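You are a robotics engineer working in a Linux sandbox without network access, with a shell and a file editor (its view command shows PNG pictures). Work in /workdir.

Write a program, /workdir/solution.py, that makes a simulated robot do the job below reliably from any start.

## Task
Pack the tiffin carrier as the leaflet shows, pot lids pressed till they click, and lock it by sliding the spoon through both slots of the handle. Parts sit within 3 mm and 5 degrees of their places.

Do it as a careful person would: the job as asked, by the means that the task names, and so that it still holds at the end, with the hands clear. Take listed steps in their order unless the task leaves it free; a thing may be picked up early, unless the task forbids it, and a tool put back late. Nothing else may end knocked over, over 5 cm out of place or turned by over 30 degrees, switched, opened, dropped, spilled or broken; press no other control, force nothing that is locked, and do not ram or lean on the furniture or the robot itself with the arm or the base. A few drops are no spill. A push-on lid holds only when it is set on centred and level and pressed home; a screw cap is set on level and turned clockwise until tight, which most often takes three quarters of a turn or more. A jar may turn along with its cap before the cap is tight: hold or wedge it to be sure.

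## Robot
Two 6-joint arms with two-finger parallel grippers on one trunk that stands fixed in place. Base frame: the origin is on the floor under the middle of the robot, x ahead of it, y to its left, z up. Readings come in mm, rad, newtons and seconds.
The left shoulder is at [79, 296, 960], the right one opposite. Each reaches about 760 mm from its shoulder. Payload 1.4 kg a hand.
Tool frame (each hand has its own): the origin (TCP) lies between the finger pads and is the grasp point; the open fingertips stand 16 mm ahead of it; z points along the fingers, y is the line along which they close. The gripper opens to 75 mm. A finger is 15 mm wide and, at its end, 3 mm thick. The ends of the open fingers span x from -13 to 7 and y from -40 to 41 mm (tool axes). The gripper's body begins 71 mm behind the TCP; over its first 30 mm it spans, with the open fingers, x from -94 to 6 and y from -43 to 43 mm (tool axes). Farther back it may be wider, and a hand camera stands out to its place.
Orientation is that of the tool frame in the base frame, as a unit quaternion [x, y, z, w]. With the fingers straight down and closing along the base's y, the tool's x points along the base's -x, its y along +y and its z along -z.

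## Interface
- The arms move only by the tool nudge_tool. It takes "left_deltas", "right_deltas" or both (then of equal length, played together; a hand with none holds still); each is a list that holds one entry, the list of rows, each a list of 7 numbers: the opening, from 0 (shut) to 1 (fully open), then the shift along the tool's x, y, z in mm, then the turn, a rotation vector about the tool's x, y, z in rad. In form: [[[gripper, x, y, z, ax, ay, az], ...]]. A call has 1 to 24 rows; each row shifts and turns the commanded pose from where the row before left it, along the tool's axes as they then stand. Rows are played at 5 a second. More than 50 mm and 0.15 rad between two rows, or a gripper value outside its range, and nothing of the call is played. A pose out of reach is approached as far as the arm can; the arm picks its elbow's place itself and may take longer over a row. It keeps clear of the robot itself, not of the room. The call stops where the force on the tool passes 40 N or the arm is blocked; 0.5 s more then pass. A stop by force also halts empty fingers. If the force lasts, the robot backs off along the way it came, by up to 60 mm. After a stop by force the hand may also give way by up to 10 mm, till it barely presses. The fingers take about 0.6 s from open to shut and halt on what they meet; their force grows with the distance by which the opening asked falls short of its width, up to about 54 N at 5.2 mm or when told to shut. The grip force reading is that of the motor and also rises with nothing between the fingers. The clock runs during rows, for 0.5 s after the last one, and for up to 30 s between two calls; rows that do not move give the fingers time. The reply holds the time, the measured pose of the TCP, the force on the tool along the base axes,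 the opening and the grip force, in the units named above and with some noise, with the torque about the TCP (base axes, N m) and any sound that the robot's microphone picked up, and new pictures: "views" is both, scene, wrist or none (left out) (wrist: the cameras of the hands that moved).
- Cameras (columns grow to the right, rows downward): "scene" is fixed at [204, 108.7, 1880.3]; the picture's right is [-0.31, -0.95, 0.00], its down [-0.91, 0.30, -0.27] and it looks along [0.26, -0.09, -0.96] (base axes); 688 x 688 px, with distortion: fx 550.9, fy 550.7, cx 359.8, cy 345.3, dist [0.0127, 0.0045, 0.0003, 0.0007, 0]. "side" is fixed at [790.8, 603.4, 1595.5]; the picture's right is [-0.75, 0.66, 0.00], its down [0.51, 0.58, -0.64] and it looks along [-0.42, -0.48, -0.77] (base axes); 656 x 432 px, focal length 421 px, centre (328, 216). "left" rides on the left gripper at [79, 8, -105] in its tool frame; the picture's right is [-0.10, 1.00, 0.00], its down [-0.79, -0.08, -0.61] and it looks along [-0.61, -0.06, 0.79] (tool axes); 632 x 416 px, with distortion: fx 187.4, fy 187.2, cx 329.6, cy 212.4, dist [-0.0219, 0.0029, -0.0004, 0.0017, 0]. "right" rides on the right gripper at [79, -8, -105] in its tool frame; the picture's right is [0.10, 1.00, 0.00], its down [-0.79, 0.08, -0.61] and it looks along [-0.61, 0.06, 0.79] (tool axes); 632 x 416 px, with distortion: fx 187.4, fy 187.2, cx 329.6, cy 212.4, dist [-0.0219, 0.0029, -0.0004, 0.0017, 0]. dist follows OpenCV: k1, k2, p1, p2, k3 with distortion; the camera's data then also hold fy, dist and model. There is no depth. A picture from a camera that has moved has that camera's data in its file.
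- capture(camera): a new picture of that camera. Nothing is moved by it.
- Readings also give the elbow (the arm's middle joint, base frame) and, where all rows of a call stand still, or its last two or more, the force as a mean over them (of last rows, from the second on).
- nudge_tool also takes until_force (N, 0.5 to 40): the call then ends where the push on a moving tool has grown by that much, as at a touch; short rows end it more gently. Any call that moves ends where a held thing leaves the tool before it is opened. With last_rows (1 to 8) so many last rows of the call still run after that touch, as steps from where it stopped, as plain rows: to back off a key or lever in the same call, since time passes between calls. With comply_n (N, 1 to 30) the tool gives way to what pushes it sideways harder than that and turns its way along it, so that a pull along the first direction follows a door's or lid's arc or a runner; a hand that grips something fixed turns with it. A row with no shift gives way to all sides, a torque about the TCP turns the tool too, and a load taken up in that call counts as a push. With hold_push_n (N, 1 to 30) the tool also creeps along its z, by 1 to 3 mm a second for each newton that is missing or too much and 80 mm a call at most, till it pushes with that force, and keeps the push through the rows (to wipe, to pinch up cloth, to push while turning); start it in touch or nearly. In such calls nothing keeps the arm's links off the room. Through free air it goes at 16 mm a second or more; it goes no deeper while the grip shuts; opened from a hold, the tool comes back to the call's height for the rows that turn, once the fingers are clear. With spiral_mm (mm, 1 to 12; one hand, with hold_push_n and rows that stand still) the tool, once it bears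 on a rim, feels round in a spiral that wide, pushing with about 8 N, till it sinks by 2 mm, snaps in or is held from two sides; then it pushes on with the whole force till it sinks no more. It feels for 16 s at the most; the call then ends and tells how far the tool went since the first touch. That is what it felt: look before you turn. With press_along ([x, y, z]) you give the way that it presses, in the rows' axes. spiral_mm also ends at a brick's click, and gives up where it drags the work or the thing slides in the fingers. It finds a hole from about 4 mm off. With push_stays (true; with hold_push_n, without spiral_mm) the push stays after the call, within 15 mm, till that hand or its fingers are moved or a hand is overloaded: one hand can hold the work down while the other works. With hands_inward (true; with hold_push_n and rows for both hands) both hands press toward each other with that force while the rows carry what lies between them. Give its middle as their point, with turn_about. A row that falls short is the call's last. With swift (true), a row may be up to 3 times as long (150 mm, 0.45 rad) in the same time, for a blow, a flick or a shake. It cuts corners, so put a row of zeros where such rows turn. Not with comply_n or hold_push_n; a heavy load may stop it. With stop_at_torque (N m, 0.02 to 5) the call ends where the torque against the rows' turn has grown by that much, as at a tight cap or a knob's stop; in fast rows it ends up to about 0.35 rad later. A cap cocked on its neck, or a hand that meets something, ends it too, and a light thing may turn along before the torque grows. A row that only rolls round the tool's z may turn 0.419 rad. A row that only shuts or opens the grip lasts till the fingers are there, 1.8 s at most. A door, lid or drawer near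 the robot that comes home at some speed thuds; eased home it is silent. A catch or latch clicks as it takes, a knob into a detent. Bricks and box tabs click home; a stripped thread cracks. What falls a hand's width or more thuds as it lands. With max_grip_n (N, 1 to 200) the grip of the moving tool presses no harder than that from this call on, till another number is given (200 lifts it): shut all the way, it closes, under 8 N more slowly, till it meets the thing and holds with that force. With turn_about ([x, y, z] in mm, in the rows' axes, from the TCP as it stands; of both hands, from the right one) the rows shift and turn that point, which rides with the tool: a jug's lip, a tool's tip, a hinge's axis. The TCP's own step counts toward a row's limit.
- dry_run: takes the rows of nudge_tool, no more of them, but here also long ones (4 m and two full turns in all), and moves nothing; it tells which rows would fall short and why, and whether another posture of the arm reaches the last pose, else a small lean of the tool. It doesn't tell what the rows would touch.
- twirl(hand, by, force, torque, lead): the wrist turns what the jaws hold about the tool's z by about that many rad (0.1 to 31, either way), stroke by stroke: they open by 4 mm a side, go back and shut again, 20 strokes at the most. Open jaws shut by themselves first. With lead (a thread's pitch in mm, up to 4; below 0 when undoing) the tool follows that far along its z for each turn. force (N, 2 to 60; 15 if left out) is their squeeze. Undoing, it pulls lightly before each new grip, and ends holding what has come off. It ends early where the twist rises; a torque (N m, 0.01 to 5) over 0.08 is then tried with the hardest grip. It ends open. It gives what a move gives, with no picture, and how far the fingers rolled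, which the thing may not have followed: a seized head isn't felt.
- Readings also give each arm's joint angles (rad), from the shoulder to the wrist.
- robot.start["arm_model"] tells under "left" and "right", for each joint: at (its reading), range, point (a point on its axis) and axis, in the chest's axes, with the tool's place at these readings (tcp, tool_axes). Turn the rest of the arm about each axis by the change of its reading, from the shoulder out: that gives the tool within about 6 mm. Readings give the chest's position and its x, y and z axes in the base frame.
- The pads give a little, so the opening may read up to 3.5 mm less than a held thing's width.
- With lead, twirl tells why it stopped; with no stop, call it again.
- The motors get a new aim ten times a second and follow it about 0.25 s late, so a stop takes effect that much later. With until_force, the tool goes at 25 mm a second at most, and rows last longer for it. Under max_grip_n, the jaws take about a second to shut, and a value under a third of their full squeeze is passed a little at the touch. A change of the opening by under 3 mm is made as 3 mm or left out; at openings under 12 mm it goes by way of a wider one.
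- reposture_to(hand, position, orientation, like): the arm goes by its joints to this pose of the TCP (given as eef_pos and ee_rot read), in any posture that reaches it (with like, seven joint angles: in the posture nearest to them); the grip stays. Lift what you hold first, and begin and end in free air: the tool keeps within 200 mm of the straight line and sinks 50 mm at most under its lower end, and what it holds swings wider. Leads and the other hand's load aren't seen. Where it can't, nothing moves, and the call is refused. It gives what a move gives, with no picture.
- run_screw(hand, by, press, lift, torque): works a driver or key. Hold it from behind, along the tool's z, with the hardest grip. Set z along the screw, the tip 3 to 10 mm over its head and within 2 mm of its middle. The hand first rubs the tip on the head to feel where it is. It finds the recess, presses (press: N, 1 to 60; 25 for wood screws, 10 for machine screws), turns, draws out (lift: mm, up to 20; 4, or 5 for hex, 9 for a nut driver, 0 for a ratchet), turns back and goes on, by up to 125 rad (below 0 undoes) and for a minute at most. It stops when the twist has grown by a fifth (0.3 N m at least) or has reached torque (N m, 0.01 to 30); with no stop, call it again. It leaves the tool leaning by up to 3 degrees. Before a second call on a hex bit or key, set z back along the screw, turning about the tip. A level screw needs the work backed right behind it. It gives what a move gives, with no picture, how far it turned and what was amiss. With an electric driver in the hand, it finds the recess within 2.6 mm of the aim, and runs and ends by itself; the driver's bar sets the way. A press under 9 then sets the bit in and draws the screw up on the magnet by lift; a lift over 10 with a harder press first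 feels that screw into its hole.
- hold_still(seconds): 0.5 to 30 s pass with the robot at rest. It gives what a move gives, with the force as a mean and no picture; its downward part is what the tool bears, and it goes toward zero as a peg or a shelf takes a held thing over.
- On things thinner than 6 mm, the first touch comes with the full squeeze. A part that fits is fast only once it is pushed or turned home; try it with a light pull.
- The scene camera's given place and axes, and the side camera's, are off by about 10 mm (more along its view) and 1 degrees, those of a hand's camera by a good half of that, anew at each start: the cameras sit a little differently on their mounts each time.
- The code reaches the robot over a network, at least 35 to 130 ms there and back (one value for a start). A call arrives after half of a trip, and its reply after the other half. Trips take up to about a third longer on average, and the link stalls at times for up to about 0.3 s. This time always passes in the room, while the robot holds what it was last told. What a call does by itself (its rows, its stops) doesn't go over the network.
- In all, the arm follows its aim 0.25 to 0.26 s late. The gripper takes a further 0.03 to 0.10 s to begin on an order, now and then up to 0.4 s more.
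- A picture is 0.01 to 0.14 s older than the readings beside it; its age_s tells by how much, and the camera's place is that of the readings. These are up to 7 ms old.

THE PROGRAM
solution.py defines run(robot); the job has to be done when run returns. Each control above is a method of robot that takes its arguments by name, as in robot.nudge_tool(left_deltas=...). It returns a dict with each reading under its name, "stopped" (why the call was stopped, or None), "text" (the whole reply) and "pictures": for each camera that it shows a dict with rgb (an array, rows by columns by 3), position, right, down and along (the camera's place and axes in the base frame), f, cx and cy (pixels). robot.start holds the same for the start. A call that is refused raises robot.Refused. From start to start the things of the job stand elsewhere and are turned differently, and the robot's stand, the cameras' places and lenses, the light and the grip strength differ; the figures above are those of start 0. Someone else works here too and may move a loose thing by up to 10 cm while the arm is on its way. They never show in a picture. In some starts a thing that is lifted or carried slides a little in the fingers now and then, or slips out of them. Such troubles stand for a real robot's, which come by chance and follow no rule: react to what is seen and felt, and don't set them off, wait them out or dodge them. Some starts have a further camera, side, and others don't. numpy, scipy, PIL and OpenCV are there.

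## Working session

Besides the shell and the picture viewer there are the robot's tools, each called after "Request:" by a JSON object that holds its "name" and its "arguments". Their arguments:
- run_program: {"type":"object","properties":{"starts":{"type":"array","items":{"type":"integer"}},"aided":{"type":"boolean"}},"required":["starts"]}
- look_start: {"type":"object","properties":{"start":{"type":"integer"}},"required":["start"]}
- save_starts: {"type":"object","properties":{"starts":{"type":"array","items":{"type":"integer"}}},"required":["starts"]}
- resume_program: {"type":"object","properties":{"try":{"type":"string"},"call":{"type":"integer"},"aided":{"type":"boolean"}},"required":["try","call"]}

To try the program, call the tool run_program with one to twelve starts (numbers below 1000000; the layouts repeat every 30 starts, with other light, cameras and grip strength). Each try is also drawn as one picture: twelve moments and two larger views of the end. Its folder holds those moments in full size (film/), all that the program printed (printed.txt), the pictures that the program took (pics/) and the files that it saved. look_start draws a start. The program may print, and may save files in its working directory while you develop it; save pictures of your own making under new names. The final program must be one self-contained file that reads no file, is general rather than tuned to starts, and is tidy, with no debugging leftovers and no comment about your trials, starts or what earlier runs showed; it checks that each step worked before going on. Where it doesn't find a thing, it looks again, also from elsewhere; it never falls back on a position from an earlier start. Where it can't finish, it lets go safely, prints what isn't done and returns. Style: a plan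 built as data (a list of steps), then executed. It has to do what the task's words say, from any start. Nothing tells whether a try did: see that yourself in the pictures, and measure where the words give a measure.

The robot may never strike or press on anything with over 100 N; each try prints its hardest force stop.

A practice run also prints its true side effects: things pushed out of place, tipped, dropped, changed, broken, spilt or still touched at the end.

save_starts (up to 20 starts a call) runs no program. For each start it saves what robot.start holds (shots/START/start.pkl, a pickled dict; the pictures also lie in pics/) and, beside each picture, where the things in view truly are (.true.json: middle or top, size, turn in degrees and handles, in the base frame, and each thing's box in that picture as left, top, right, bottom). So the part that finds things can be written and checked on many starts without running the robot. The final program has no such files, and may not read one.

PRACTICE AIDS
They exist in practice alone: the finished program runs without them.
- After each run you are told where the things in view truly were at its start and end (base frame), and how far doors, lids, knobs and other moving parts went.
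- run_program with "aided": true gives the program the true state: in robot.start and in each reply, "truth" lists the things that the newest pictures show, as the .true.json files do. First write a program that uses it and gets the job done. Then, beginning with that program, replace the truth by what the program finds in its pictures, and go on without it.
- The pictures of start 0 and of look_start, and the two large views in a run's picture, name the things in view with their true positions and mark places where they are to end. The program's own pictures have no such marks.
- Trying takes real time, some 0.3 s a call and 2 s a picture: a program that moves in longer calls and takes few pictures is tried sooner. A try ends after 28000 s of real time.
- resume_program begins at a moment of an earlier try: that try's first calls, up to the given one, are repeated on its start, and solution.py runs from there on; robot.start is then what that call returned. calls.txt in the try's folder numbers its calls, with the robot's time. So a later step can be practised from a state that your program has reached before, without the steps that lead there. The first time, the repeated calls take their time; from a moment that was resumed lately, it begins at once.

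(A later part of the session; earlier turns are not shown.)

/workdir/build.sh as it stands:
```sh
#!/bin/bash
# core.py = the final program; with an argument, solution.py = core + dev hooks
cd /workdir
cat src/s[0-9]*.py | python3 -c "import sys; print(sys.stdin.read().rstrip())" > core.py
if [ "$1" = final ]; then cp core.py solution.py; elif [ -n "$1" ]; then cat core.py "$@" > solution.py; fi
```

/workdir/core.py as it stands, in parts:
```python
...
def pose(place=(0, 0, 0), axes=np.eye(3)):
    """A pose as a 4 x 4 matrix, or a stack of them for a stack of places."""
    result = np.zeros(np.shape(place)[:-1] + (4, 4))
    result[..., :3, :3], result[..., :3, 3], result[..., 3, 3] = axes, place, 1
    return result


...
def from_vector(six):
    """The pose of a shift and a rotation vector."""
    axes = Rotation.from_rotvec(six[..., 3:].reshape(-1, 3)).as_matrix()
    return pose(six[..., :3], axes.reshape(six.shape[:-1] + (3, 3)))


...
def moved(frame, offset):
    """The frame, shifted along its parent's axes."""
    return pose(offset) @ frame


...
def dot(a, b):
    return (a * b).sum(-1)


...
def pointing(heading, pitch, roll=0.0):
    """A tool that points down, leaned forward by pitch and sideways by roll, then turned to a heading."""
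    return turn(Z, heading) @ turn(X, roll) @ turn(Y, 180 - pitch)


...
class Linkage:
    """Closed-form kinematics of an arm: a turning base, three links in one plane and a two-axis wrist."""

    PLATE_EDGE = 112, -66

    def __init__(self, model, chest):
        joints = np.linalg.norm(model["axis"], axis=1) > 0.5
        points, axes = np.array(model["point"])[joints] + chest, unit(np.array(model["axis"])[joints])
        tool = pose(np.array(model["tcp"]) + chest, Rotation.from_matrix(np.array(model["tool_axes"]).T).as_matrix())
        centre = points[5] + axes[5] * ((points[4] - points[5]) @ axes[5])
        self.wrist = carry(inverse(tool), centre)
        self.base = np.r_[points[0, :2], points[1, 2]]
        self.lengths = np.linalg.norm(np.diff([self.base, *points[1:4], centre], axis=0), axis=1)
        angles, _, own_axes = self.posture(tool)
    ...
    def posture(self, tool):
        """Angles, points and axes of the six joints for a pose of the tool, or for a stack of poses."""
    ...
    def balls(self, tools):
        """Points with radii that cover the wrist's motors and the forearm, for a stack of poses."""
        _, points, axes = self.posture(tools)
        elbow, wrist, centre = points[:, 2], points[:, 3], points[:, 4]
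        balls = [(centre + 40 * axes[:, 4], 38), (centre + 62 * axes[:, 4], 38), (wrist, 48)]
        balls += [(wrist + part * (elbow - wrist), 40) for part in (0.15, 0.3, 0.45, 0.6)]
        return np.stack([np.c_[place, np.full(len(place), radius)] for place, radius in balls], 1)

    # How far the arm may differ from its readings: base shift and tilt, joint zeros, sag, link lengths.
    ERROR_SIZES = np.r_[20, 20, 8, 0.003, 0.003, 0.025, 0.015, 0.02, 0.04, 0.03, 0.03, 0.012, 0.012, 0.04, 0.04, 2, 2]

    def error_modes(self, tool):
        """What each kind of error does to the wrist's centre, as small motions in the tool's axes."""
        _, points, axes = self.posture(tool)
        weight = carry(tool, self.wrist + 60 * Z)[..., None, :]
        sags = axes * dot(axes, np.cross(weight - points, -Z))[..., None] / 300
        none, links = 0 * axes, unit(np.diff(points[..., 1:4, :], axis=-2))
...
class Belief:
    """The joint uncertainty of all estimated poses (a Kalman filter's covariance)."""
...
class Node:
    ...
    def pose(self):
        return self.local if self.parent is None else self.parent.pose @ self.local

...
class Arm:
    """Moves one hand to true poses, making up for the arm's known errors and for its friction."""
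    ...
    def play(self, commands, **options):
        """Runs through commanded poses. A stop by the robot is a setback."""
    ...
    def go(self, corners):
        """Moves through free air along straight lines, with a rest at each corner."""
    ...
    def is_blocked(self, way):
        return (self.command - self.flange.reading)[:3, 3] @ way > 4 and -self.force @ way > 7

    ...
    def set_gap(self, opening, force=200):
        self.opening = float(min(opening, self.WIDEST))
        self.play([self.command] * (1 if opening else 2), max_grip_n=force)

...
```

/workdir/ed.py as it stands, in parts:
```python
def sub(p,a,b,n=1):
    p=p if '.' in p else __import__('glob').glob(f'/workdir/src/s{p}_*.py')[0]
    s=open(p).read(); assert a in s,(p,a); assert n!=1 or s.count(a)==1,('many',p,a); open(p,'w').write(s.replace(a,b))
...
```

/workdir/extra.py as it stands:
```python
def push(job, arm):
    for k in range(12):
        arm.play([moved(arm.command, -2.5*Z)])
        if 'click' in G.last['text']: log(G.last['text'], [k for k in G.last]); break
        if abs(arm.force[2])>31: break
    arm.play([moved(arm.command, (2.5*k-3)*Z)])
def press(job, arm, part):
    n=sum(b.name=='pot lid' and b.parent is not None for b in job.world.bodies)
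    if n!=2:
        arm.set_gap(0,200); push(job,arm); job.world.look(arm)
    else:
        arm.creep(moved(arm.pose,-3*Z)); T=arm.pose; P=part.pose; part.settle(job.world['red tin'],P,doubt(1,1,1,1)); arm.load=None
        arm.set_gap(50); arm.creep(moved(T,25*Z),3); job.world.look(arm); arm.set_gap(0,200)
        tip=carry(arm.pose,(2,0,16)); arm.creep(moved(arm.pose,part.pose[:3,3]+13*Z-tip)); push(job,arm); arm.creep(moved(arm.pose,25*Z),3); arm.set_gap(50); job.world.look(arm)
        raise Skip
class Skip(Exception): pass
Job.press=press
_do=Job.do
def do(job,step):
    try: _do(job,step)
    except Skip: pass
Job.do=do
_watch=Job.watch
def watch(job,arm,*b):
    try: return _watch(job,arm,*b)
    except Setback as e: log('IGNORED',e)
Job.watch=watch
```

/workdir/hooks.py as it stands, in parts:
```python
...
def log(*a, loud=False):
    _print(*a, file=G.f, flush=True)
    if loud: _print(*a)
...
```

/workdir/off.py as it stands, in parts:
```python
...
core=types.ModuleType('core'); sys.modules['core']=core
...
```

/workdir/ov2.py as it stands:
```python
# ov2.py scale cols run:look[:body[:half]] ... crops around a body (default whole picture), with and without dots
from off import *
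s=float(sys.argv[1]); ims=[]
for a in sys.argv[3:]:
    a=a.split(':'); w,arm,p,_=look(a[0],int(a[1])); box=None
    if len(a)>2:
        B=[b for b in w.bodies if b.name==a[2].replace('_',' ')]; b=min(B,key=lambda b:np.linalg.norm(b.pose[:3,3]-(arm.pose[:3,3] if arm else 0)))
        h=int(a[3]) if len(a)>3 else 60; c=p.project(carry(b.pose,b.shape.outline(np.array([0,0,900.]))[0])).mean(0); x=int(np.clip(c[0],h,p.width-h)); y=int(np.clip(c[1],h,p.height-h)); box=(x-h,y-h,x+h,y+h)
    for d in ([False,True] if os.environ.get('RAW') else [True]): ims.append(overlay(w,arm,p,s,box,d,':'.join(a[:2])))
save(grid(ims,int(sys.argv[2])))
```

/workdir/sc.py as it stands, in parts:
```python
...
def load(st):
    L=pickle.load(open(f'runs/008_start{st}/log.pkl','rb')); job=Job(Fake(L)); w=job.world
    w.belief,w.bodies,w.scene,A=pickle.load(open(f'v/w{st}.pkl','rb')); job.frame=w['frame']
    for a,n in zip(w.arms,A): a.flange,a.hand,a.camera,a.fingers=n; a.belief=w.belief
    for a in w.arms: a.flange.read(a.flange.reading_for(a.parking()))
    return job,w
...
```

```bash
cd /workdir && export OMP_NUM_THREADS=1 && ./build.sh && cat mk.py && cat > x_k.py <<'EOF'

import pickle
def run(robot):
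    arm = Arm(robot, Belief(), "right"); out = []
    class P:
        def nudge_tool(s, **k):
            r = robot.nudge_tool(**k); s.r = r; return r
    arm.robot = p = P()
    arm.set_gap(0)
    for x, y, h, pitch in (400, -420, -20, 5), (400, -420, 40, 35), (560, -420, -15, 40), (560, -420, 45, 40):
        T = pose((x, y, 800)) @ pointing(h, pitch)
        arm.go([moved(T, 60 * Z), T]); C = arm.command
        for k in range(1, 20):
            arm.play([moved(C, -4 * k * Z)])
            out.append((x, h, pitch, arm.command, p.r))
            if arm.force[2] > 27: break
        arm.go([moved(T, 60 * Z)])
    pickle.dump(out, open('k.pkl', 'wb'))
EOF
cat core.py x_k.py > solution.py
```

```text
# mk.py SPEC [run step]: builds the dev solution.py. SPEC like "0-22" or "0-22;5:0,1,9,15-22" (per start subsets); with run and step it holds the state saved before that step
import sys,base64,subprocess,re,os,pickle
subprocess.run(['./build.sh']); state=''; S={}
for part in sys.argv[1].split(';'):
    who,_,ks=part.rpartition(':'); ks=[k for r in ks.split(',') for k in range(int(r.split('-')[0]),int(r.split('-')[-1])+1)]
    for n in who.split(',') if who else [None]:
        if n is not None: s=pickle.load(open(f'shots/{n}/start.pkl','rb')); n=round(float(s['left_eef_pos'][0]+s['right_eef_pos'][1]),1)
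        S[n]=ks
if len(sys.argv)>3:
    import glob; d=glob.glob(f'runs/{sys.argv[2]}*')[0]; k=int(sys.argv[3]); state=base64.b64encode(open(f'{d}/S{k:02d}.bin','rb').read()).decode()
    print(d,[l for l in open(d+'/log.txt') if l.startswith((f'STEP {k} ','DONE'))])
extra=open('extra.py').read() if os.environ.get('X') else ''
open('solution.py','w').write(open('core.py').read()+open('hooks.py').read()+extra+f'\nSUBSETS={S}\nDUMP={os.environ.get("DUMP",1)}\nSTATE="{state}"\n')
```

Request:
{"name": "run_program", "arguments": {"starts": [0], "aided": true}}

```text
start 0: the program ran to its end; ended at 80 s after 85 calls; force stops 0; side effects: none; picture: runs/021_start0/film.png
truly, at the start (base frame, mm): red tin middle [420.0, 445.0, 787.0], turned -90.0 degrees; chutney pot middle [370.0, -65.0, 776.0], turned 0.0 degrees; chutney pot middle [370.0, -135.0, 776.0], turned -90.0 degrees; chutney pot middle [370.0, -205.0, 776.0], turned -90.0 degrees; pitha roll middle [343.0, -290.0, 769.0], turned -90.0 degrees; cross divider middle [550.0, -90.0, 777.0], turned 0.0 degrees; orange laddoo middle [520.0, -217.0, 777.0], turned 0.0 degrees; white coconut laddoo middle [520.0, -287.0, 777.0], turned 0.0 degrees; green tin middle [580.0, 445.0, 787.0], turned -90.0 degrees; orange laddoo middle [590.0, -217.0, 777.0], turned 0.0 degrees; pitha roll middle [395.0, -290.0, 769.0], turned -90.0 degrees; pitha roll middle [447.0, -290.0, 769.0], turned -90.0 degrees; white coconut laddoo middle [590.0, -287.0, 777.0], turned 0.0 degrees; carrier lid middle [553.0, 308.0, 791.0], turned 0.0 degrees; carrier handle middle [410.0, 100.0, 798.0], turned -90.0 degrees; locking spoon middle [325.0, 78.0, 775.0], turned -90.0 degrees
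truly, at the end (base frame, mm): red tin middle [420.0, 445.0, 787.0], turned -90.0 degrees; chutney pot middle [370.0, -65.0, 776.0], turned 0.0 degrees; chutney pot middle [370.0, -135.0, 776.0], turned -90.0 degrees; chutney pot middle [370.0, -205.0, 776.0], turned -90.0 degrees; pitha roll middle [343.0, -290.0, 769.0], turned -90.0 degrees; cross divider middle [550.0, -90.0, 777.0], turned 0.0 degrees; orange laddoo middle [520.0, -217.0, 777.0], turned 0.0 degrees; white coconut laddoo middle [520.0, -287.0, 777.0], turned 0.0 degrees; green tin middle [580.0, 445.0, 787.0], turned -90.0 degrees; orange laddoo middle [590.0, -217.0, 777.0], turned 0.0 degrees; pitha roll middle [395.0, -290.0, 769.0], turned -90.0 degrees; pitha roll middle [447.0, -290.0, 769.0], turned -90.0 degrees; white coconut laddoo middle [590.0, -287.0, 777.0], turned 0.0 degrees; carrier lid middle [553.0, 308.0, 791.0], turned 0.0 degrees; carrier handle middle [410.0, 100.0, 798.0], turned -90.0 degrees; locking spoon middle [325.0, 78.0, 775.0], turned -90.0 degrees
```

```bash
cd /workdir && export OMP_NUM_THREADS=1 && cat > t.py <<'EOF'
from off import *
print=core._print
np.set_printoptions(precision=1,suppress=True,linewidth=200)
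st=pickle.load(open('shots/0/start.pkl','rb')); h='right'; lk=Linkage(st['arm_model'][h],np.array(st['chest position']))
O=pickle.load(open('runs/021_start0/k.pkl','rb')); D=[];Tq=[];last=None
for x,hd,pt,C,r in O:
    M=pose(r[h+'_eef_pos'],Rotation.from_quat(r[h+'_ee_rot']).as_matrix())
    a0,p,ax=lk.posture(M); a1,_,_=lk.posture(C); F=np.array(r[h+'_wrist_force']);T=np.array(r[h+'_ft_torque'])
    tau=dot(ax,T+np.cross((M[:3,3]-p)/1000,F))
    if F[2]>5:
        D.append(a1-a0);Tq.append(tau)
        if len(D)%2: print(x,hd,pt,M[:3,3],(C-M)[:3,3],F,'dq',np.degrees(a1-a0),'tau',tau)
D=np.array(D);Tq=np.array(Tq)
for j in range(6): k=np.polyfit(D[:,j],Tq[:,j],1); print(j,k,'corr %.2f'%np.corrcoef(D[:,j],Tq[:,j])[0,1],'thru0 %.1f'%(D[:,j]@Tq[:,j]/(D[:,j]@D[:,j])),'inv %.1f'%((Tq[:,j]@Tq[:,j])/(D[:,j]@Tq[:,j])))
EOF
python3 t.py
```

```text
Traceback (most recent call last):
  File "/workdir/t.py", line 14, in <module>
    for j in range(6): k=np.polyfit(D[:,j],Tq[:,j],1); print(j,k,'corr %.2f'%np.corrcoef(D[:,j],Tq[:,j])[0,1],'thru0 %.1f'%(D[:,j]@Tq[:,j]/(D[:,j]@D[:,j])),'inv %.1f'%((Tq[:,j]@Tq[:,j])/(D[:,j]@Tq[:,j])))
                                    ~^^^^^
IndexError: too many indices for array: array is 1-dimensional, but 2 were indexed
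```

```bash
cd /workdir && export OMP_NUM_THREADS=1 && python3 - <<'EOF'
import pickle,numpy as np
O=pickle.load(open('runs/021_start0/k.pkl','rb'))
for x,hd,pt,C,r in O[::3]: print(x,hd,pt,np.round(C[:3,3]),r['right_eef_pos'],r['right_wrist_force'],r['stopped'])
EOF
```

```text
400 -20 5 [ 400. -420.  796.] [400.8, -420.5, 796.9] [0.8, -0.2, 0.8] None
400 -20 5 [ 400. -420.  784.] [400.3, -420.6, 784.6] [-0.5, 0.0, 0.2] None
400 -20 5 [ 400. -420.  772.] [401.1, -420.7, 773.6] [0.4, 0.5, 0.3] None
400 -20 5 [ 400. -420.  760.] [401.6, -420.9, 761.0] [0.2, 0.6, 1.6] None
400 -20 5 [ 400. -420.  748.] [401.3, -420.7, 748.9] [0.8, 0.4, 1.1] None
400 -20 5 [ 400. -420.  736.] [400.5, -421.5, 735.7] [-2.1, 0.7, 1.2] None
400 -20 5 [ 400. -420.  724.] [401.5, -420.7, 724.4] [0.5, -0.7, 1.7] None
400 40 35 [ 400. -420.  788.] [402.1, -420.4, 788.7] [0.0, 0.0, -0.2] None
400 40 35 [ 400. -420.  776.] [401.1, -420.4, 775.2] [0.0, -0.3, 0.6] None
400 40 35 [ 400. -420.  764.] [401.3, -421.3, 764.4] [0.6, 0.2, 1.0] None
400 40 35 [ 400. -420.  752.] [401.4, -421.2, 753.0] [0.0, 0.1, 0.5] None
400 40 35 [ 400. -420.  740.] [401.2, -421.3, 740.5] [-0.5, -0.6, 1.8] None
400 40 35 [ 400. -420.  728.] [401.3, -420.9, 728.0] [-0.9, 0.2, -0.1] None
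560 -15 40 [ 559. -419.  792.] [560.0, -419.8, 793.2] [-0.1, 0.3, 1.5] None
560 -15 40 [ 559. -419.  780.] [560.5, -419.9, 780.3] [1.9, 0.2, 0.7] None
560 -15 40 [ 559. -419.  768.] [560.9, -419.3, 768.1] [-1.8, 0.6, 1.6] None
560 -15 40 [ 559. -419.  756.] [560.4, -419.6, 755.9] [0.3, 0.7, 2.3] None
560 -15 40 [ 559. -419.  744.] [559.6, -420.1, 744.6] [0.3, -0.1, 1.9] None
560 -15 40 [ 559. -419.  732.] [559.5, -420.1, 731.2] [-2.8, 1.1, 1.7] None
560 45 40 [ 559. -419.  798.] [559.8, -420.4, 796.5] [0.8, 0.6, 0.4] None
560 45 40 [ 559. -419.  786.] [559.6, -419.9, 785.4] [-0.3, -0.1, 0.9] None
560 45 40 [ 559. -419.  774.] [560.2, -420.6, 773.2] [-0.1, 1.0, 0.4] None
560 45 40 [ 559. -419.  762.] [559.9, -420.4, 760.6] [0.3, 0.5, 0.9] None
560 45 40 [ 559. -419.  750.] [560.3, -420.4, 748.0] [-1.3, 0.9, 1.1] None
560 45 40 [ 559. -419.  738.] [560.6, -419.5, 736.1] [-0.2, 0.0, 1.4] None
560 45 40 [ 559. -419.  726.] [559.8, -419.9, 723.9] [-1.0, 0.9, 0.2] None
```

View /workdir/start0/pics/000_scene.png

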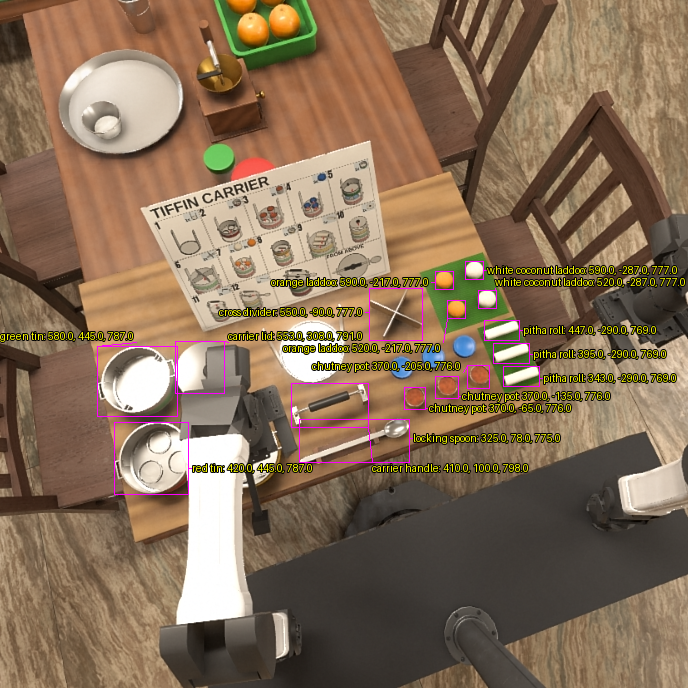

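```bash
cd /workdir && sed -i 's|for x, y, h, pitch in .*|for x, y, h, pitch in (315, -170, 20, 5), (315, -170, 70, 30), (490, -170, 15, 25), (490, -170, 70, 35), (655, -250, 5, 50):|; s|range(1, 20)|range(1, 25)|; s|-4 \* k|-3.5 * k|; s|x, y, 800|x, y, 790|' x_k.py && cat core.py x_k.py > solution.py
```

```text
(no output)
```

Request:
{"name": "run_program", "arguments": {"starts": [0], "aided": true}}

```text
start 0: the program ran to its end; ended at 50 s after 47 calls; force stops 0; side effects: none; picture: runs/022_start0/film.png
truly, at the start (base frame, mm): red tin middle [420.0, 445.0, 787.0], turned -90.0 degrees; chutney pot middle [370.0, -65.0, 776.0], turned 0.0 degrees; chutney pot middle [370.0, -135.0, 776.0], turned -90.0 degrees; chutney pot middle [370.0, -205.0, 776.0], turned -90.0 degrees; pitha roll middle [343.0, -290.0, 769.0], turned -90.0 degrees; cross divider middle [550.0, -90.0, 777.0], turned 0.0 degrees; orange laddoo middle [520.0, -217.0, 777.0], turned 0.0 degrees; white coconut laddoo middle [520.0, -287.0, 777.0], turned 0.0 degrees; green tin middle [580.0, 445.0, 787.0], turned -90.0 degrees; orange laddoo middle [590.0, -217.0, 777.0], turned 0.0 degrees; pitha roll middle [395.0, -290.0, 769.0], turned -90.0 degrees; pitha roll middle [447.0, -290.0, 769.0], turned -90.0 degrees; white coconut laddoo middle [590.0, -287.0, 777.0], turned 0.0 degrees; carrier lid middle [553.0, 308.0, 791.0], turned 0.0 degrees; carrier handle middle [410.0, 100.0, 798.0], turned -90.0 degrees; locking spoon middle [325.0, 78.0, 775.0], turned -90.0 degrees
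truly, at the end (base frame, mm): red tin middle [420.0, 445.0, 787.0], turned -90.0 degrees; chutney pot middle [370.0, -65.0, 776.0], turned 0.0 degrees; chutney pot middle [370.0, -135.0, 776.0], turned -90.0 degrees; chutney pot middle [370.0, -205.0, 776.0], turned -90.0 degrees; pitha roll middle [343.0, -290.0, 769.0], turned -90.0 degrees; cross divider middle [550.0, -90.0, 777.0], turned 0.0 degrees; orange laddoo middle [520.0, -217.0, 777.0], turned 0.0 degrees; white coconut laddoo middle [519.0, -287.0, 777.0], turned -1.0 degrees; green tin middle [580.0, 445.0, 787.0], turned -90.0 degrees; orange laddoo middle [590.0, -217.0, 777.0], turned 0.0 degrees; pitha roll middle [395.0, -290.0, 769.0], turned -90.0 degrees; pitha roll middle [447.0, -290.0, 769.0], turned -90.0 degrees; white coconut laddoo middle [590.0, -287.0, 777.0], turned 0.0 degrees; carrier lid middle [553.0, 308.0, 791.0], turned 0.0 degrees; carrier handle middle [410.0, 100.0, 798.0], turned -90.0 degrees; locking spoon middle [325.0, 78.0, 775.0], turned -90.0 degrees
```

```bash
cd /workdir && export OMP_NUM_THREADS=1 && sed -i 's/021_start0/022_start0/' t.py && python3 t.py
```

```text
315 20 5 [ 315.5 -169.9  774.7] [-0.5 -0.1 -2.2] [-1.8  0.3  9.4] dq [ 0.1  0.2  0.3 -0.7 -0.1  0. ] tau [ 0.3 -2.2 -0.8  0.6  0.2  0. ]
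315 20 5 [ 314.7 -170.8  773.3] [ 0.3  0.8 -7.8] [ 0.7  1.3 25.1] dq [ 0.1  1.1  0.7 -2.3  0.   0. ] tau [ 0.3 -6.7 -4.1  0.5  0.2 -0. ]
315 70 30 [ 314.2 -171.1  779.5] [ 0.   0.8 -0.5] [-2.4 -1.3  8.7] dq [ 0.2  0.2 -0.2  0.  -0.1  0. ] tau [-0.  -1.8 -0.6  0.1  0.2  0.1]
315 70 30 [ 311.8 -170.8  775.9] [ 2.4  0.5 -3.9] [-5.4 -7.  30.9] dq [ 0.4  1.   0.2 -1.6 -0.7 -0.4] tau [-1.1 -6.6 -2.8  0.2  0.3  0.1]
490 15 25 [ 491.1 -170.7  778.2] [-0.2  0.7 -5.2] [-4.2 -1.4 12.2] dq [ 0.1  0.6  0.5 -1.2 -0.1  0. ] tau [-0.  -4.3 -1.4  0.4  0.  -0. ]
490 15 25 [ 490.4 -170.9  776.1] [  0.5   0.9 -10.1] [-5.5 -1.  25.1] dq [ 0.1  1.3  0.6 -2.2 -0.1 -0. ] tau [ 0.2 -9.6 -4.2 -0.   0.1  0.1]
490 70 35 [ 490.3 -170.7  778.9] [-0.7  0.3 -2.2] [-2.1 -1.4  5.7] dq [ 0.   0.2  0.2 -0.3  0.1 -0.1] tau [-0.3 -2.  -0.5  0.3  0.1  0.1]
490 70 35 [ 489.5 -169.9  777.3] [ 0.1 -0.5 -7.6] [-4.3 -4.5 16.2] dq [ 0.2  0.9  0.3 -1.2 -0.8 -0.1] tau [-1.3 -5.9 -2.1  0.4  0.3  0.1]
490 70 35 [ 490.4 -168.7  775.6] [ -0.8  -1.7 -12.9] [-6.1 -7.1 26.9] dq [ 0.4  1.4  0.5 -1.7 -1.6 -0.6] tau [ -2.2 -10.   -3.9   0.3   0.5   0.2]
655 5 50 [ 657.4 -250.5  792. ] [-2.1  0.6 -4.3] [ 0.3 -0.2  8.5] dq [ 0.1  0.3  0.3 -0.2  0.   0.3] tau [-0.2 -4.  -2.2 -0.4 -0.2 -0. ]
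655 5 50 [ 658.1 -251.2  790.5] [-2.8  1.3 -9.8] [-0.4  1.1 14.2] dq [-0.   0.9  0.7 -1.1  0.5  0.3] tau [ 0.6 -6.1 -3.1 -0.1 -0.1 -0.1]
655 5 50 [ 658.8 -251.2  788.9] [ -3.5   1.3 -15.2] [-2.9  1.  25.9] dq [-0.1  1.5  0.8 -1.7  0.9  0.5] tau [  0.5 -10.9  -4.9   0.2  -0.3  -0.1]
0 [-244.1    0.2] corr -0.87 thru0 -206.5 inv -279.6
1 [-357.9   -0.8] corr -0.98 thru0 -397.3 inv -400.8
2 [-230.1   -1.1] corr -0.70 thru0 -330.7 inv -387.1
3 [-5.2  0.2] corr -0.26 thru0 -10.5 inv -20.6
4 [-20.3   0. ] corr -0.90 thru0 -21.1 inv -25.8
5 [-16.   0.] corr -0.86 thru0 -16.5 inv -23.5
```

```bash
cd /workdir && export OMP_NUM_THREADS=1 && cat > tr.py <<'EOF'
# tr.py run name: when a thing truly moved
import sys,glob,pickle,re,numpy as np
d='runs/'+sys.argv[1]; calls={int(l.split()[1]):l.split()[2] for l in open(d+'/log.txt') if l.startswith('  LOOK')}; seen={}
for f in sorted(glob.glob(d+'/L*.pkl')):
    n=int(re.findall(r'L(\d+)',f)[-1]); truth=pickle.load(open(f,'rb'))[2] or ()
    for t in truth:
        if any(k in t['name'] for k in sys.argv[2:]):
            v=np.r_[t['centre'],t['yaw'],t['tilt']]; old=seen.setdefault(t['name'],[])
            if not any(abs(v-o).max()<3 for o in old): old.append(v); print(n,calls.get(n),t['name'],v)
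EOF
python3 tr.py 020_start5 handle; python3 tr.py 020_start7 handle; grep -n "STEP\|!!\|WAY" runs/020_start7/log.txt | cut -c1-130; grep -n "STEP\|!!" runs/020_start5/log.txt | cut -c1-100
```

```text
1 c3 carrier handle [410. -50. 798. -90.   0.]
56 c314 carrier handle [350. -53. 782. -85.  82.]
1 c3 carrier handle [410.  50. 798. -90.   0.]
2:STEP 0 frame call 0 real 0 cpu 0 {}
12: WAY frame left cost 0.6 drop 0 from [529.5  53.3 759. ] pick h-2 p60 r-0 put h-14 p60 r-0 grip [ -3.6  69.  199.5]
39:STEP 1 red tin call 25 real 100 cpu 19 {'nud': (19, 63), 'cap': (6, 10)}
40: WAY red tin left cost 1.4 drop 0 from [418.4 397.8 759. ] pick h40 p50 r-0 put h28 p50 r-0 grip [-40.4  49.7  51.6]
83:STEP 2 pot call 54 real 904 cpu 73 {'nud': (41, 245), 'cap': (13, 44)}
84: WAY pot left cost 6.3 drop 0 from [ 364.5 -110.8  759. ] pick h-60 p35 r0 put h-91 p35 r-0 grip [-5.1  0.  42.1]
119:STEP 3 pot call 77 real 968 cpu 77 {'nud': (58, 294), 'cap': (19, 55)}
120: WAY pot right cost 6.4 drop 0 from [ 364.3 -181.2  759. ] pick h70 p35 r-0 put h69 p35 r-0 grip [-5.1  0.  42.1]
162:STEP 4 pot call 106 real 1055 cpu 81 {'nud': (81, 366), 'cap': (25, 65)}
163: WAY pot right cost 7.4 drop 4 from [ 363.9 -251.3  758.9] pick h60 p30 r-0 put h19 p30 r-0 grip [-4.7  0.  42.4]
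201:STEP 5 pot lid call 131 real 1130 cpu 84 {'nud': (101, 430), 'cap': (30, 73)}
202: WAY pot lid left cost 7.2 drop 0 from [ 435.2 -112.1  759. ] pick h-50 p35 r-0 put h-90 p35 r0 grip [-5.9  0.  21.1]
240:!! pot lid: the pot lid is 3.5 mm and 0.8 degrees off its place
241: WAY pot lid left cost 11.1 drop 0 from [469.6  24.1 792.5] pick h59 p4 r0 put h69 p5 r-0 grip [-2.4  0.  20.5]
349:!! pot lid: the pot lid does not go in
356:!! pot lid: the left arm finds no clear way
357:!! pot lid: the left arm finds no clear way
358:!! pot lid: the left arm finds no clear way
362:!! the left arm finds no clear way
2:STEP 0 frame call 0 real 0 cpu 0 {}
48:STEP 1 red tin call 32 real 844 cpu 73 {'nud': (24, 96), 'cap': (8, 55)}
102:STEP 2 pot call 69 real 946 cpu 76 {'nud': (54, 183), 'cap': (15, 67)}
118:!! pot: the fingers missed the pot
163:STEP 3 pot call 112 real 1085 cpu 82 {'nud': (89, 300), 'cap': (23, 83)}
198:STEP 4 pot call 133 real 1149 cpu 86 {'nud': (105, 351), 'cap': (28, 92)}
233:STEP 5 pot lid call 155 real 1211 cpu 88 {'nud': (122, 404), 'cap': (33, 100)}
270:STEP 6 pot lid call 180 real 1281 cpu 91 {'nud': (142, 463), 'cap': (38, 108)}
314:!! pot lid: the pot lid is 3.4 mm and 1.1 degrees off its place
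425:!! pot lid: the pot lid does not go in
470:!! pot lid: the pot lid is not where it was
494:!! pot lid: the pot lid is not where it was
518:!! pot lid: the pot lid is not where it was
```

```bash
cd /workdir && python3 lg.py 020_start13 11 14 | awk '/WAY|!!|STEP|LEANT|SHORT|snap|MISFIT|TRUE/{print; next} /^LOOK/{print; next} /^c/{ if ($0 ~ / g3[0-9]\..*T\[/ && $0 ~ / [lr]1 /) print; else if ($0 ~ / g4[0-2]\./ && $0 ~ / [lr]1 /) print}' | cut -c1-175 | head -75
```

```text
STEP 11 orange laddoo call 533
WAY orange laddoo right cost 16.7 drop 24 from [ 570.3 -408.6  759.1] pick h-10 p50 r-10 put h63 p49 r-10 grip [-8.2  1.5 26.4]
LOOK 103 c537 r h[0.2 0 0.2] fg0.53  | orange laddoo 144 s0.43 d[0.5 -0.1 0 0 0 0]
LOOK 104 c539 r h[-0.1 0.1 0.1] fg0.54  | orange laddoo 144 s0.44 d[-0.2 -0.2 0 0 0 0]
LOOK 105 c547 r h[-0.5 0.7 -0.6] fg0.52  | orange laddoo 60 s0.23 d[-0.4 0 -0.7 0 0 0]
LOOK 106 c547 r h[0 0.1 0.1] fg0.52  | orange laddoo 60 s0.29 d[-0.5 0 -0.1 0 0 0]
c549 r1 [563.9 -37.3 877.0] lag [-0.7 3.3 0.4] 0.5 F [-1 -0 -0] g36.2 T[572 -39 869 y75 t1]
LOOK 107 c550 r h[0.4 0.1 0.2] fg0.51  | orange laddoo 42 s0.23 d[-0.4 0.1 0.2 0 0 0]
LOOK 108 c550 r h[0 0 0] fg0.51  | orange laddoo 42 s0.29 d[-0.7 0.1 0.5 0 0 0]
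c551 r1 [565.0 -34.7 865.9] lag [-1.2 2.4 0.2] 0.5 F [-3 -1 -1] g36.2 T[574 -39 859 y74 t1]
c552 r1 [565.4 -34.8 866.2] lag [-1.6 2.5 -0.1] 0.6 F [0 -1 0] g41.2
LOOK 109 c554 r h[0.8 -0.4 0.4] fg0.53  | frame 546 s0.44 d[0.5 -1.4 0 0 0 0.3] | orange laddoo 39 s0.20 d[0.2 -0.6 0 0 0 0]
LOOK 110 c554 r h[0.1 -0.1 0] fg0.53  | orange laddoo 39 s0.32 d[0.4 -0.9 0 0 0 0]
MISFIT orange laddoo [2.2 0] [1.7 1.4 0 -0.1 0 80.2]
TRUE orange laddoo [2.8 35.4 -7.0] yaw 1 tilt 1 basetilt 1 est [1.7 1.4 0 -0.1 0 80.2] goal [0 35.0 3.4]
STEP 12 orange laddoo call 554
WAY orange laddoo right cost 18.1 drop 24 from [ 640.2 -407.7  758.9] pick h-0 p50 r-10 put h-27 p51 r-11 grip [-8.2  1.5 26.4]
LOOK 111 c557 r h[-0.1 -0.1 0.1] fg0.58  | orange laddoo 144 s0.27 d[-0.9 0 0 0 0 0]
LOOK 112 c557 r h[0 0 0] fg0.58  | orange laddoo 144 s0.28 d[-0.3 0 -0.1 0 0 0]
LOOK 113 c559 r h[0 0.1 0] fg0.57  | orange laddoo 144 s0.28 d[0 -0.1 -0.1 0 0 0]
LOOK 114 c559 r h[0 0 0] fg0.57  | orange laddoo 144 s0.28 d[0.1 0 -0.1 0 0 0]
LOOK 115 c568 r h[-0.1 0 -1.0] fg0.63  | frame 862 s0.47 d[-0.4 1.6 0 0 -0.1 -0.2] | orange laddoo 90 s0.60 d[0.1 0.1 -0.1 0 0 0]
c570 r1 [540.8 -92.7 879.0] lag [-1.1 0.6 0.6] 0.4 F [-4 -4 -0] g37.1 T[551 -105 871 y-27 t1]
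LOOK 116 c571 r h[0.3 0.1 0.4] fg0.64  | orange laddoo 42 s0.55 d[0 0 0.1 0 0 0]
c572 r1 [542.2 -93.6 868.0] lag [-2.0 1.1 0.4] 0.6 F [-1 -0 2] g37.1 T[552 -105 861 y-27 t1]
c573 r1 [541.9 -93.8 867.9] lag [-1.7 1.2 0.5] 0.7 F [0 -1 -0] g42.0
LOOK 117 c575 r h[-0.3 -0.5 0.6] fg0.66  | orange laddoo 39 s0.64 d[0.9 0 0.1 0 0 0]
MISFIT orange laddoo [1.6 0] [1.5 0.1 0.3 -0.1 0.1 -10.1]
TRUE orange laddoo [0.1 -34.5 -6.0] yaw 80 tilt 1 basetilt 1 est [1.5 0.1 0.3 -0.1 0.1 -10.1] goal [0 -35.0 3.4]
STEP 13 white laddoo call 575
WAY white laddoo right cost 16.1 drop 24 from [ 571.5 -478.9  759.2] pick h-30 p50 r-0 put h-16 p50 r-1 grip [-8.2  0.  26.6]
LOOK 118 c580 r h[-0.2 0 0.3] fg0.59  | white laddoo 144 s0.39 d[-0.4 0.1 0 0 0 0]
LOOK 119 c582 r h[0 -0.1 0.1] fg0.59  | white laddoo 144 s0.40 d[0.1 0.2 0 0 0 0]
LOOK 120 c588 r h[0.4 0.9 -0.9] fg0.65  | white laddoo 93 s0.44 d[-0.3 0 -1.0 0 0 0]
c589 r1 [586.1 -72.5 905.7] lag [-1.5 1.4 3.3] 0.4 F [-2 -1 -1] g37.1 T[597 -82 897 y13 t1]
c590 r1 [585.2 -72.2 908.6] lag [-1.6 1.0 2.7] 0.5 F [4 2 -1] g37.1 T[596 -83 900 y13 t1]
c592 r1 [584.3 -72.9 879.1] lag [-0.7 1.7 0.6] 0.5 F [-1 -1 -1] g37.1 T[595 -83 871 y13 t1]
LOOK 121 c593 r h[-0.1 -0.2 0] fg0.64
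LOOK 122 c593 r h[0 0 0] fg0.64
LOOK 123 c593 r h[0 0 0] fg0.64
LOOK 124 c593 r h[0 0 0] fg0.64
!! white laddoo: the white laddoo is not where it was
c596 r1 [562.2 -475.1 829.6] lag [1.8 1.9 -0.6] 0.4 F [-1 0 0] g36.8 T[569 -488 822 y5 t2]
c600 r1 [564.3 -475.6 787.8] lag [2.5 2.8 -2.7] 0.5 F [1 -1 1] g41.8
LOOK 125 c603 scene  | white laddoo 70 s0.68 d[-2.3 -0.3 0 0 0 0]
LOOK 126 c605 r h[-0.3 -0.2 0.1] fg0.61  | white laddoo 46 s0.66 d[0.1 -0.1 0 0 0 0]
WAY white laddoo right cost 17.0 drop 24 from [ 572.7 -480.4  759. ] pick h-30 p40 r0 put h-17 p40 r-1 grip [-6.6  0.  27.9]
LOOK 127 c609 r h[-0.1 1.2 0.3] fg0.53  | white laddoo 142 s0.46 d[-0.2 0 0 0 0 0]
LOOK 128 c619 r h[-0.1 -0.3 0.6] fg0.67  | white laddoo 96 s0.37 d[-0.4 0 -0.5 0 0 0]
c621 r1 [585.5 -73.2 880.6] lag [-0.4 2.3 -1.3] 0.5 F [-2 -1 -2] g36.8 T[594 -82 872 y23 t2]
LOOK 129 c622 r h[0.1 0.4 -0.6] fg0.67  | white laddoo 96 s0.30 d[-0.2 0 -0.2 0 0 0]
LOOK 130 c622 r h[0.1 0.1 -0.1] fg0.67  | white laddoo 96 s0.30 d[-0.3 0 0 0 0 0]
c623 r1 [585.6 -72.7 868.4] lag [0.4 1.6 -0.1] 0.6 F [3 2 0] g36.8 T[594 -82 858 y23 t2]
c624 r1 [587.1 -72.3 870.3] lag [-0.7 0.9 -1.3] 0.5 F [-3 -2 -0] g36.8 T[596 -81 861 y23 t1]
c625 r1 [585.7 -73.8 867.6] lag [0.1 1.8 0.9] 0.6 F [2 2 -2] g36.8 T[594 -82 858 y23 t2]
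c626 r1 [585.5 -73.5 868.3] lag [0.6 2.0 1.5] 0.6 F [0 -1 -1] g36.8 T[595 -83 859 y22 t1]
c627 r1 [586.8 -72.9 871.6] lag [-0.7 1.4 -1.9] 0.5 F [-1 -1 -0] g41.8
LOOK 131 c629 r h[0.7 -0.1 0.5] fg0.67  | white laddoo 55 s0.37 d[2.7 0.3 0.1 0 0 0]
MISFIT white laddoo [2.2 0] [1.9 -0.1 -1.1 0 0 -0.3]
TRUE white laddoo [35.7 -0.6 -6.0] yaw -51 tilt 1 basetilt 1 est [1.9 -0.1 -1.1 0 0 -0.3] goal [35.0 0 3.4]
STEP 14 white laddoo call 629
WAY white laddoo right cost 16.1 drop 24 from [ 641.4 -478.   759.1] pick h-20 p40 r0 put h-17 p40 r-1 grip [-6.6  0.  27.9]
LOOK 132 c632 r h[0.1 0.2 0.3] fg0.48  | white laddoo 142 s0.45 d[-1.2 0.2 0 0 0 0]
LOOK 133 c634 r h[0.1 0.2 0.1] fg0.47  | white laddoo 141 s0.44 d[0.1 -0.3 0 0 0 0]
LOOK 134 c640 r h[-0.2 0 -0.6] fg0.67  | white laddoo 96 s0.39 d[-0.3 -0.1 -0.4 0 0 0]
c641 r1 [520.5 -51.7 909.1] lag [-1.0 0.4 -0.3] 0.8 F [-2 -2 -0] g36.5 T[531 -61 899 y0 t1]
c643 r1 [518.6 -52.9 880.5] lag [0.3 1.7 -1.9] 0.4 F [-1 -1 -0] g36.5 T[529 -63 870 y1 t1]
LOOK 135 c644 r h[-0.1 -0.5 0.4] fg0.69
c645 r1 [519.2 -52.8 869.1] lag [0.3 1.5 -1.7] 0.6 F [-1 -0 1] g36.5 T[530 -62 859 y1 t1]
c646 r1 [518.1 -53.3 866.6] lag [1.4 2.0 0.8] 0.5 F [2 1 -0] g41.5
LOOK 136 c648 r h[0.2 -0.4 0.3] fg0.68
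LOOK 137 c648 r h[0 0 0] fg0.68
LOOK 138 c648 r h[0 0 0] fg0.68
LOOK 139 c648 r h[0 0 0] fg0.68
!! white laddoo: the white laddoo is not where it was
```

```bash
cd /workdir && export OMP_NUM_THREADS=1 && python3 tr.py 020_start13 "white coco" green | tail -12; RAW=1 python3 ov2.py 2.5 4 020_start13:107:orange_laddoo:55 020_start13:110:orange_laddoo:55 020_start13:120:white_laddoo:55 020_start13:121:white_laddoo:55 020_start13:135:white_laddoo:55 020_start13:136:white_laddoo:55
```

```text
121 c593 white coconut laddoo [595. -83. 871.  13.   1.]
125 c603 white coconut laddoo [ 571. -488.  777.    5.    0.]
128 c619 white coconut laddoo [596. -83. 900.  22.   2.]
129 c622 white coconut laddoo [594. -82. 872.  23.   2.]
131 c629 white coconut laddoo [595. -83. 836.  22.   1.]
134 c640 white coconut laddoo [531. -61. 898.   0.   1.]
135 c644 white coconut laddoo [529. -63. 870.   1.   1.]
136 c648 white coconut laddoo [529. -63. 835.   1.   1.]
141 c664 white coconut laddoo [592. -82. 835.  22.   0.]
142 c682 white coconut laddoo [527. -66. 837.  -4.  39.]
143 c697 white coconut laddoo [593. -79. 835.  24.   1.]
143 c697 white coconut laddoo [530. -66. 837.  -2.  39.]
```

View /workdir/v/m0.png

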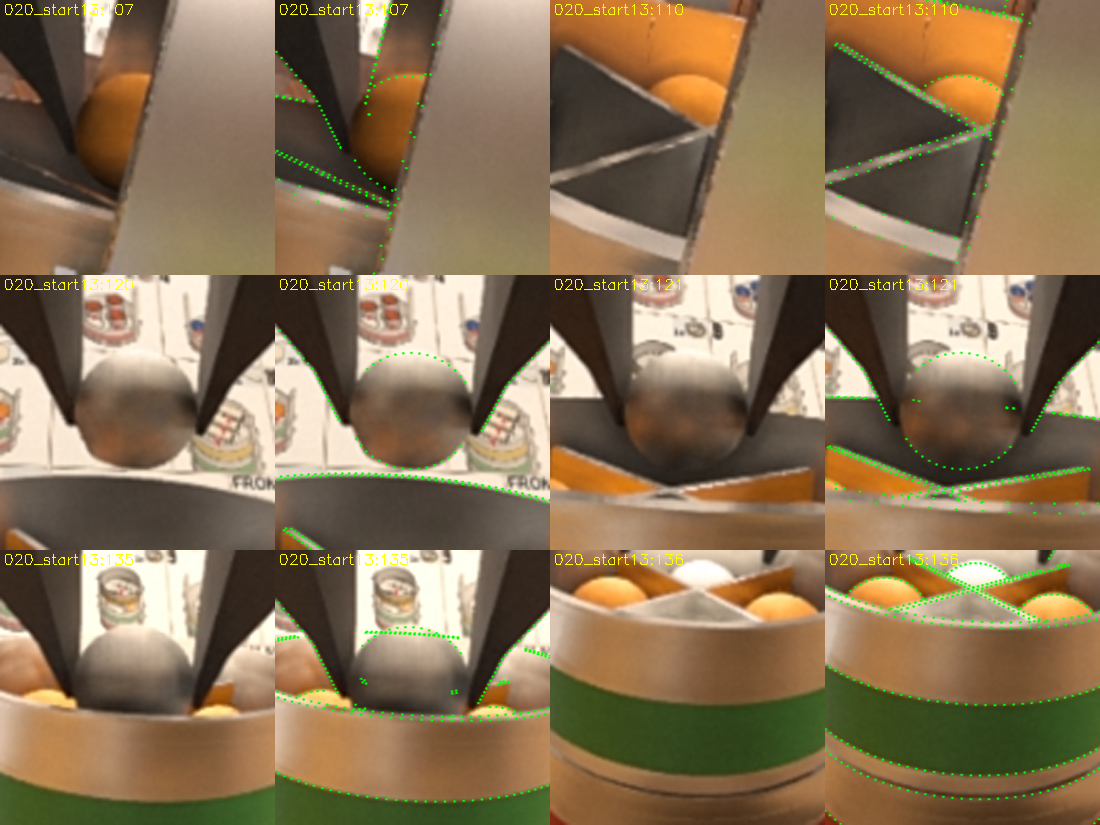

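```bash
cd /workdir && export OMP_NUM_THREADS=1 && cat ed.py && cat > e.py <<'EOF'
from ed import *
sub('4','''    PLATE_EDGE = 112, -66
''','''    PLATE_EDGE = 112, -66
    STIFFNESS = 1000 * np.array([300, 400, 380, 25, 25, 25])
''')
sub('4','''        balls = [(centre + 40 * axes[:, 4], 38), (centre + 62 * axes[:, 4], 38), (wrist, 48)]
''','''        balls = [(centre + along * axes[:, 4], 40) for along in (0, 20, 40, 60)] + [(wrist, 48)]
''')
sub('4','''    # How far the arm may differ''','''    def exerting(self, tool, force):
        """The command under which the soft joints make the tool, held fast at its pose, exert a force."""
        _, points, axes = self.posture(tool)
        bends = axes * (dot(axes, np.cross(tool[:3, 3] - points, force)) / self.STIFFNESS)[:, None]
        for point, bend in zip(points[::-1], bends[::-1]):
            tool = pose(point) @ from_vector(np.r_[0, 0, 0, bend]) @ pose(-point) @ tool
        return tool

    # How far the arm may differ''')
EOF
PYTHONPATH=. python3 e.py && ./build.sh && cat > x_k.py <<'EOF'

import pickle
def run(robot):
    arm = Arm(robot, Belief(), "right"); out = []
    class P:
        def nudge_tool(s, **k):
            r = robot.nudge_tool(**k); s.r = r; return r
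    arm.robot = p = P()
    arm.set_gap(0)
    for x, y, h, pitch in (315, -170, 20, 5), (490, -170, 15, 25), (490, -170, 70, 35), (490, -170, 15, 45), (490, -170, 80, 40):
        T = pose((x, y, 790)) @ pointing(h, pitch)
        arm.go([moved(T, 60 * Z), T]); C = arm.command
        for k in range(1, 25):
            arm.play([moved(C, -3 * k * Z)])
            if arm.is_blocked(-Z): break
        C = arm.command; out.append((x, h, pitch, arm.command, p.r))
        for f in 5, 10, 15, 20:
            arm.play([arm.linkage.exerting(C, -f * Z)])
            out.append((x, h, pitch, arm.command, p.r))
            if arm.force[2] > 30: break
        arm.play([C])
        arm.go([moved(T, 60 * Z)])
    pickle.dump(out, open('k.pkl', 'wb'))
EOF
cat core.py x_k.py > solution.py; sed -i 's/022_start0/023_start0/; s/if len(D)%2: //' t.py
```

```text
def sub(p,a,b,n=1):
    p=p if '.' in p else __import__('glob').glob(f'/workdir/src/s{p}_*.py')[0]
    s=open(p).read(); assert a in s,(p,a); assert n!=1 or s.count(a)==1,('many',p,a); open(p,'w').write(s.replace(a,b))
def cut(p,a,b,new):
    p=p if '.' in p else __import__('glob').glob(f'/workdir/src/s{p}_*.py')[0]
    s=open(p).read(); i=s.index(a); j=s.index(b,i) if b else len(s); open(p,'w').write(s[:i]+new+s[j:])
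```

Request:
{"name": "run_program", "arguments": {"starts": [0]}}

```text
start 0: the program ran to its end; ended at 63 s after 64 calls; force stops 0; side effects: none; picture: runs/023_start0/film.png
truly, at the start (base frame, mm): red tin middle [420.0, 445.0, 787.0], turned -90.0 degrees; chutney pot middle [370.0, -65.0, 776.0], turned 0.0 degrees; chutney pot middle [370.0, -135.0, 776.0], turned -90.0 degrees; chutney pot middle [370.0, -205.0, 776.0], turned -90.0 degrees; pitha roll middle [343.0, -290.0, 769.0], turned -90.0 degrees; cross divider middle [550.0, -90.0, 777.0], turned 0.0 degrees; orange laddoo middle [520.0, -217.0, 777.0], turned 0.0 degrees; white coconut laddoo middle [520.0, -287.0, 777.0], turned 0.0 degrees; green tin middle [580.0, 445.0, 787.0], turned -90.0 degrees; orange laddoo middle [590.0, -217.0, 777.0], turned 0.0 degrees; pitha roll middle [395.0, -290.0, 769.0], turned -90.0 degrees; pitha roll middle [447.0, -290.0, 769.0], turned -90.0 degrees; white coconut laddoo middle [590.0, -287.0, 777.0], turned 0.0 degrees; carrier lid middle [553.0, 308.0, 791.0], turned 0.0 degrees; carrier handle middle [410.0, 100.0, 798.0], turned -90.0 degrees; locking spoon middle [325.0, 78.0, 775.0], turned -90.0 degrees
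truly, at the end (base frame, mm): red tin middle [420.0, 445.0, 787.0], turned -90.0 degrees; chutney pot middle [370.0, -65.0, 776.0], turned 0.0 degrees; chutney pot middle [370.0, -135.0, 776.0], turned -90.0 degrees; chutney pot middle [370.0, -205.0, 776.0], turned -90.0 degrees; pitha roll middle [343.0, -290.0, 769.0], turned -90.0 degrees; cross divider middle [550.0, -90.0, 777.0], turned 0.0 degrees; orange laddoo middle [520.0, -217.0, 777.0], turned 0.0 degrees; white coconut laddoo middle [520.0, -287.0, 777.0], turned 0.0 degrees; green tin middle [580.0, 445.0, 787.0], turned -90.0 degrees; orange laddoo middle [590.0, -217.0, 777.0], turned 0.0 degrees; pitha roll middle [395.0, -290.0, 769.0], turned -90.0 degrees; pitha roll middle [447.0, -290.0, 769.0], turned -90.0 degrees; white coconut laddoo middle [590.0, -287.0, 777.0], turned 0.0 degrees; carrier lid middle [553.0, 308.0, 791.0], turned 0.0 degrees; carrier handle middle [410.0, 100.0, 798.0], turned -90.0 degrees; locking spoon middle [325.0, 78.0, 775.0], turned -90.0 degrees
```

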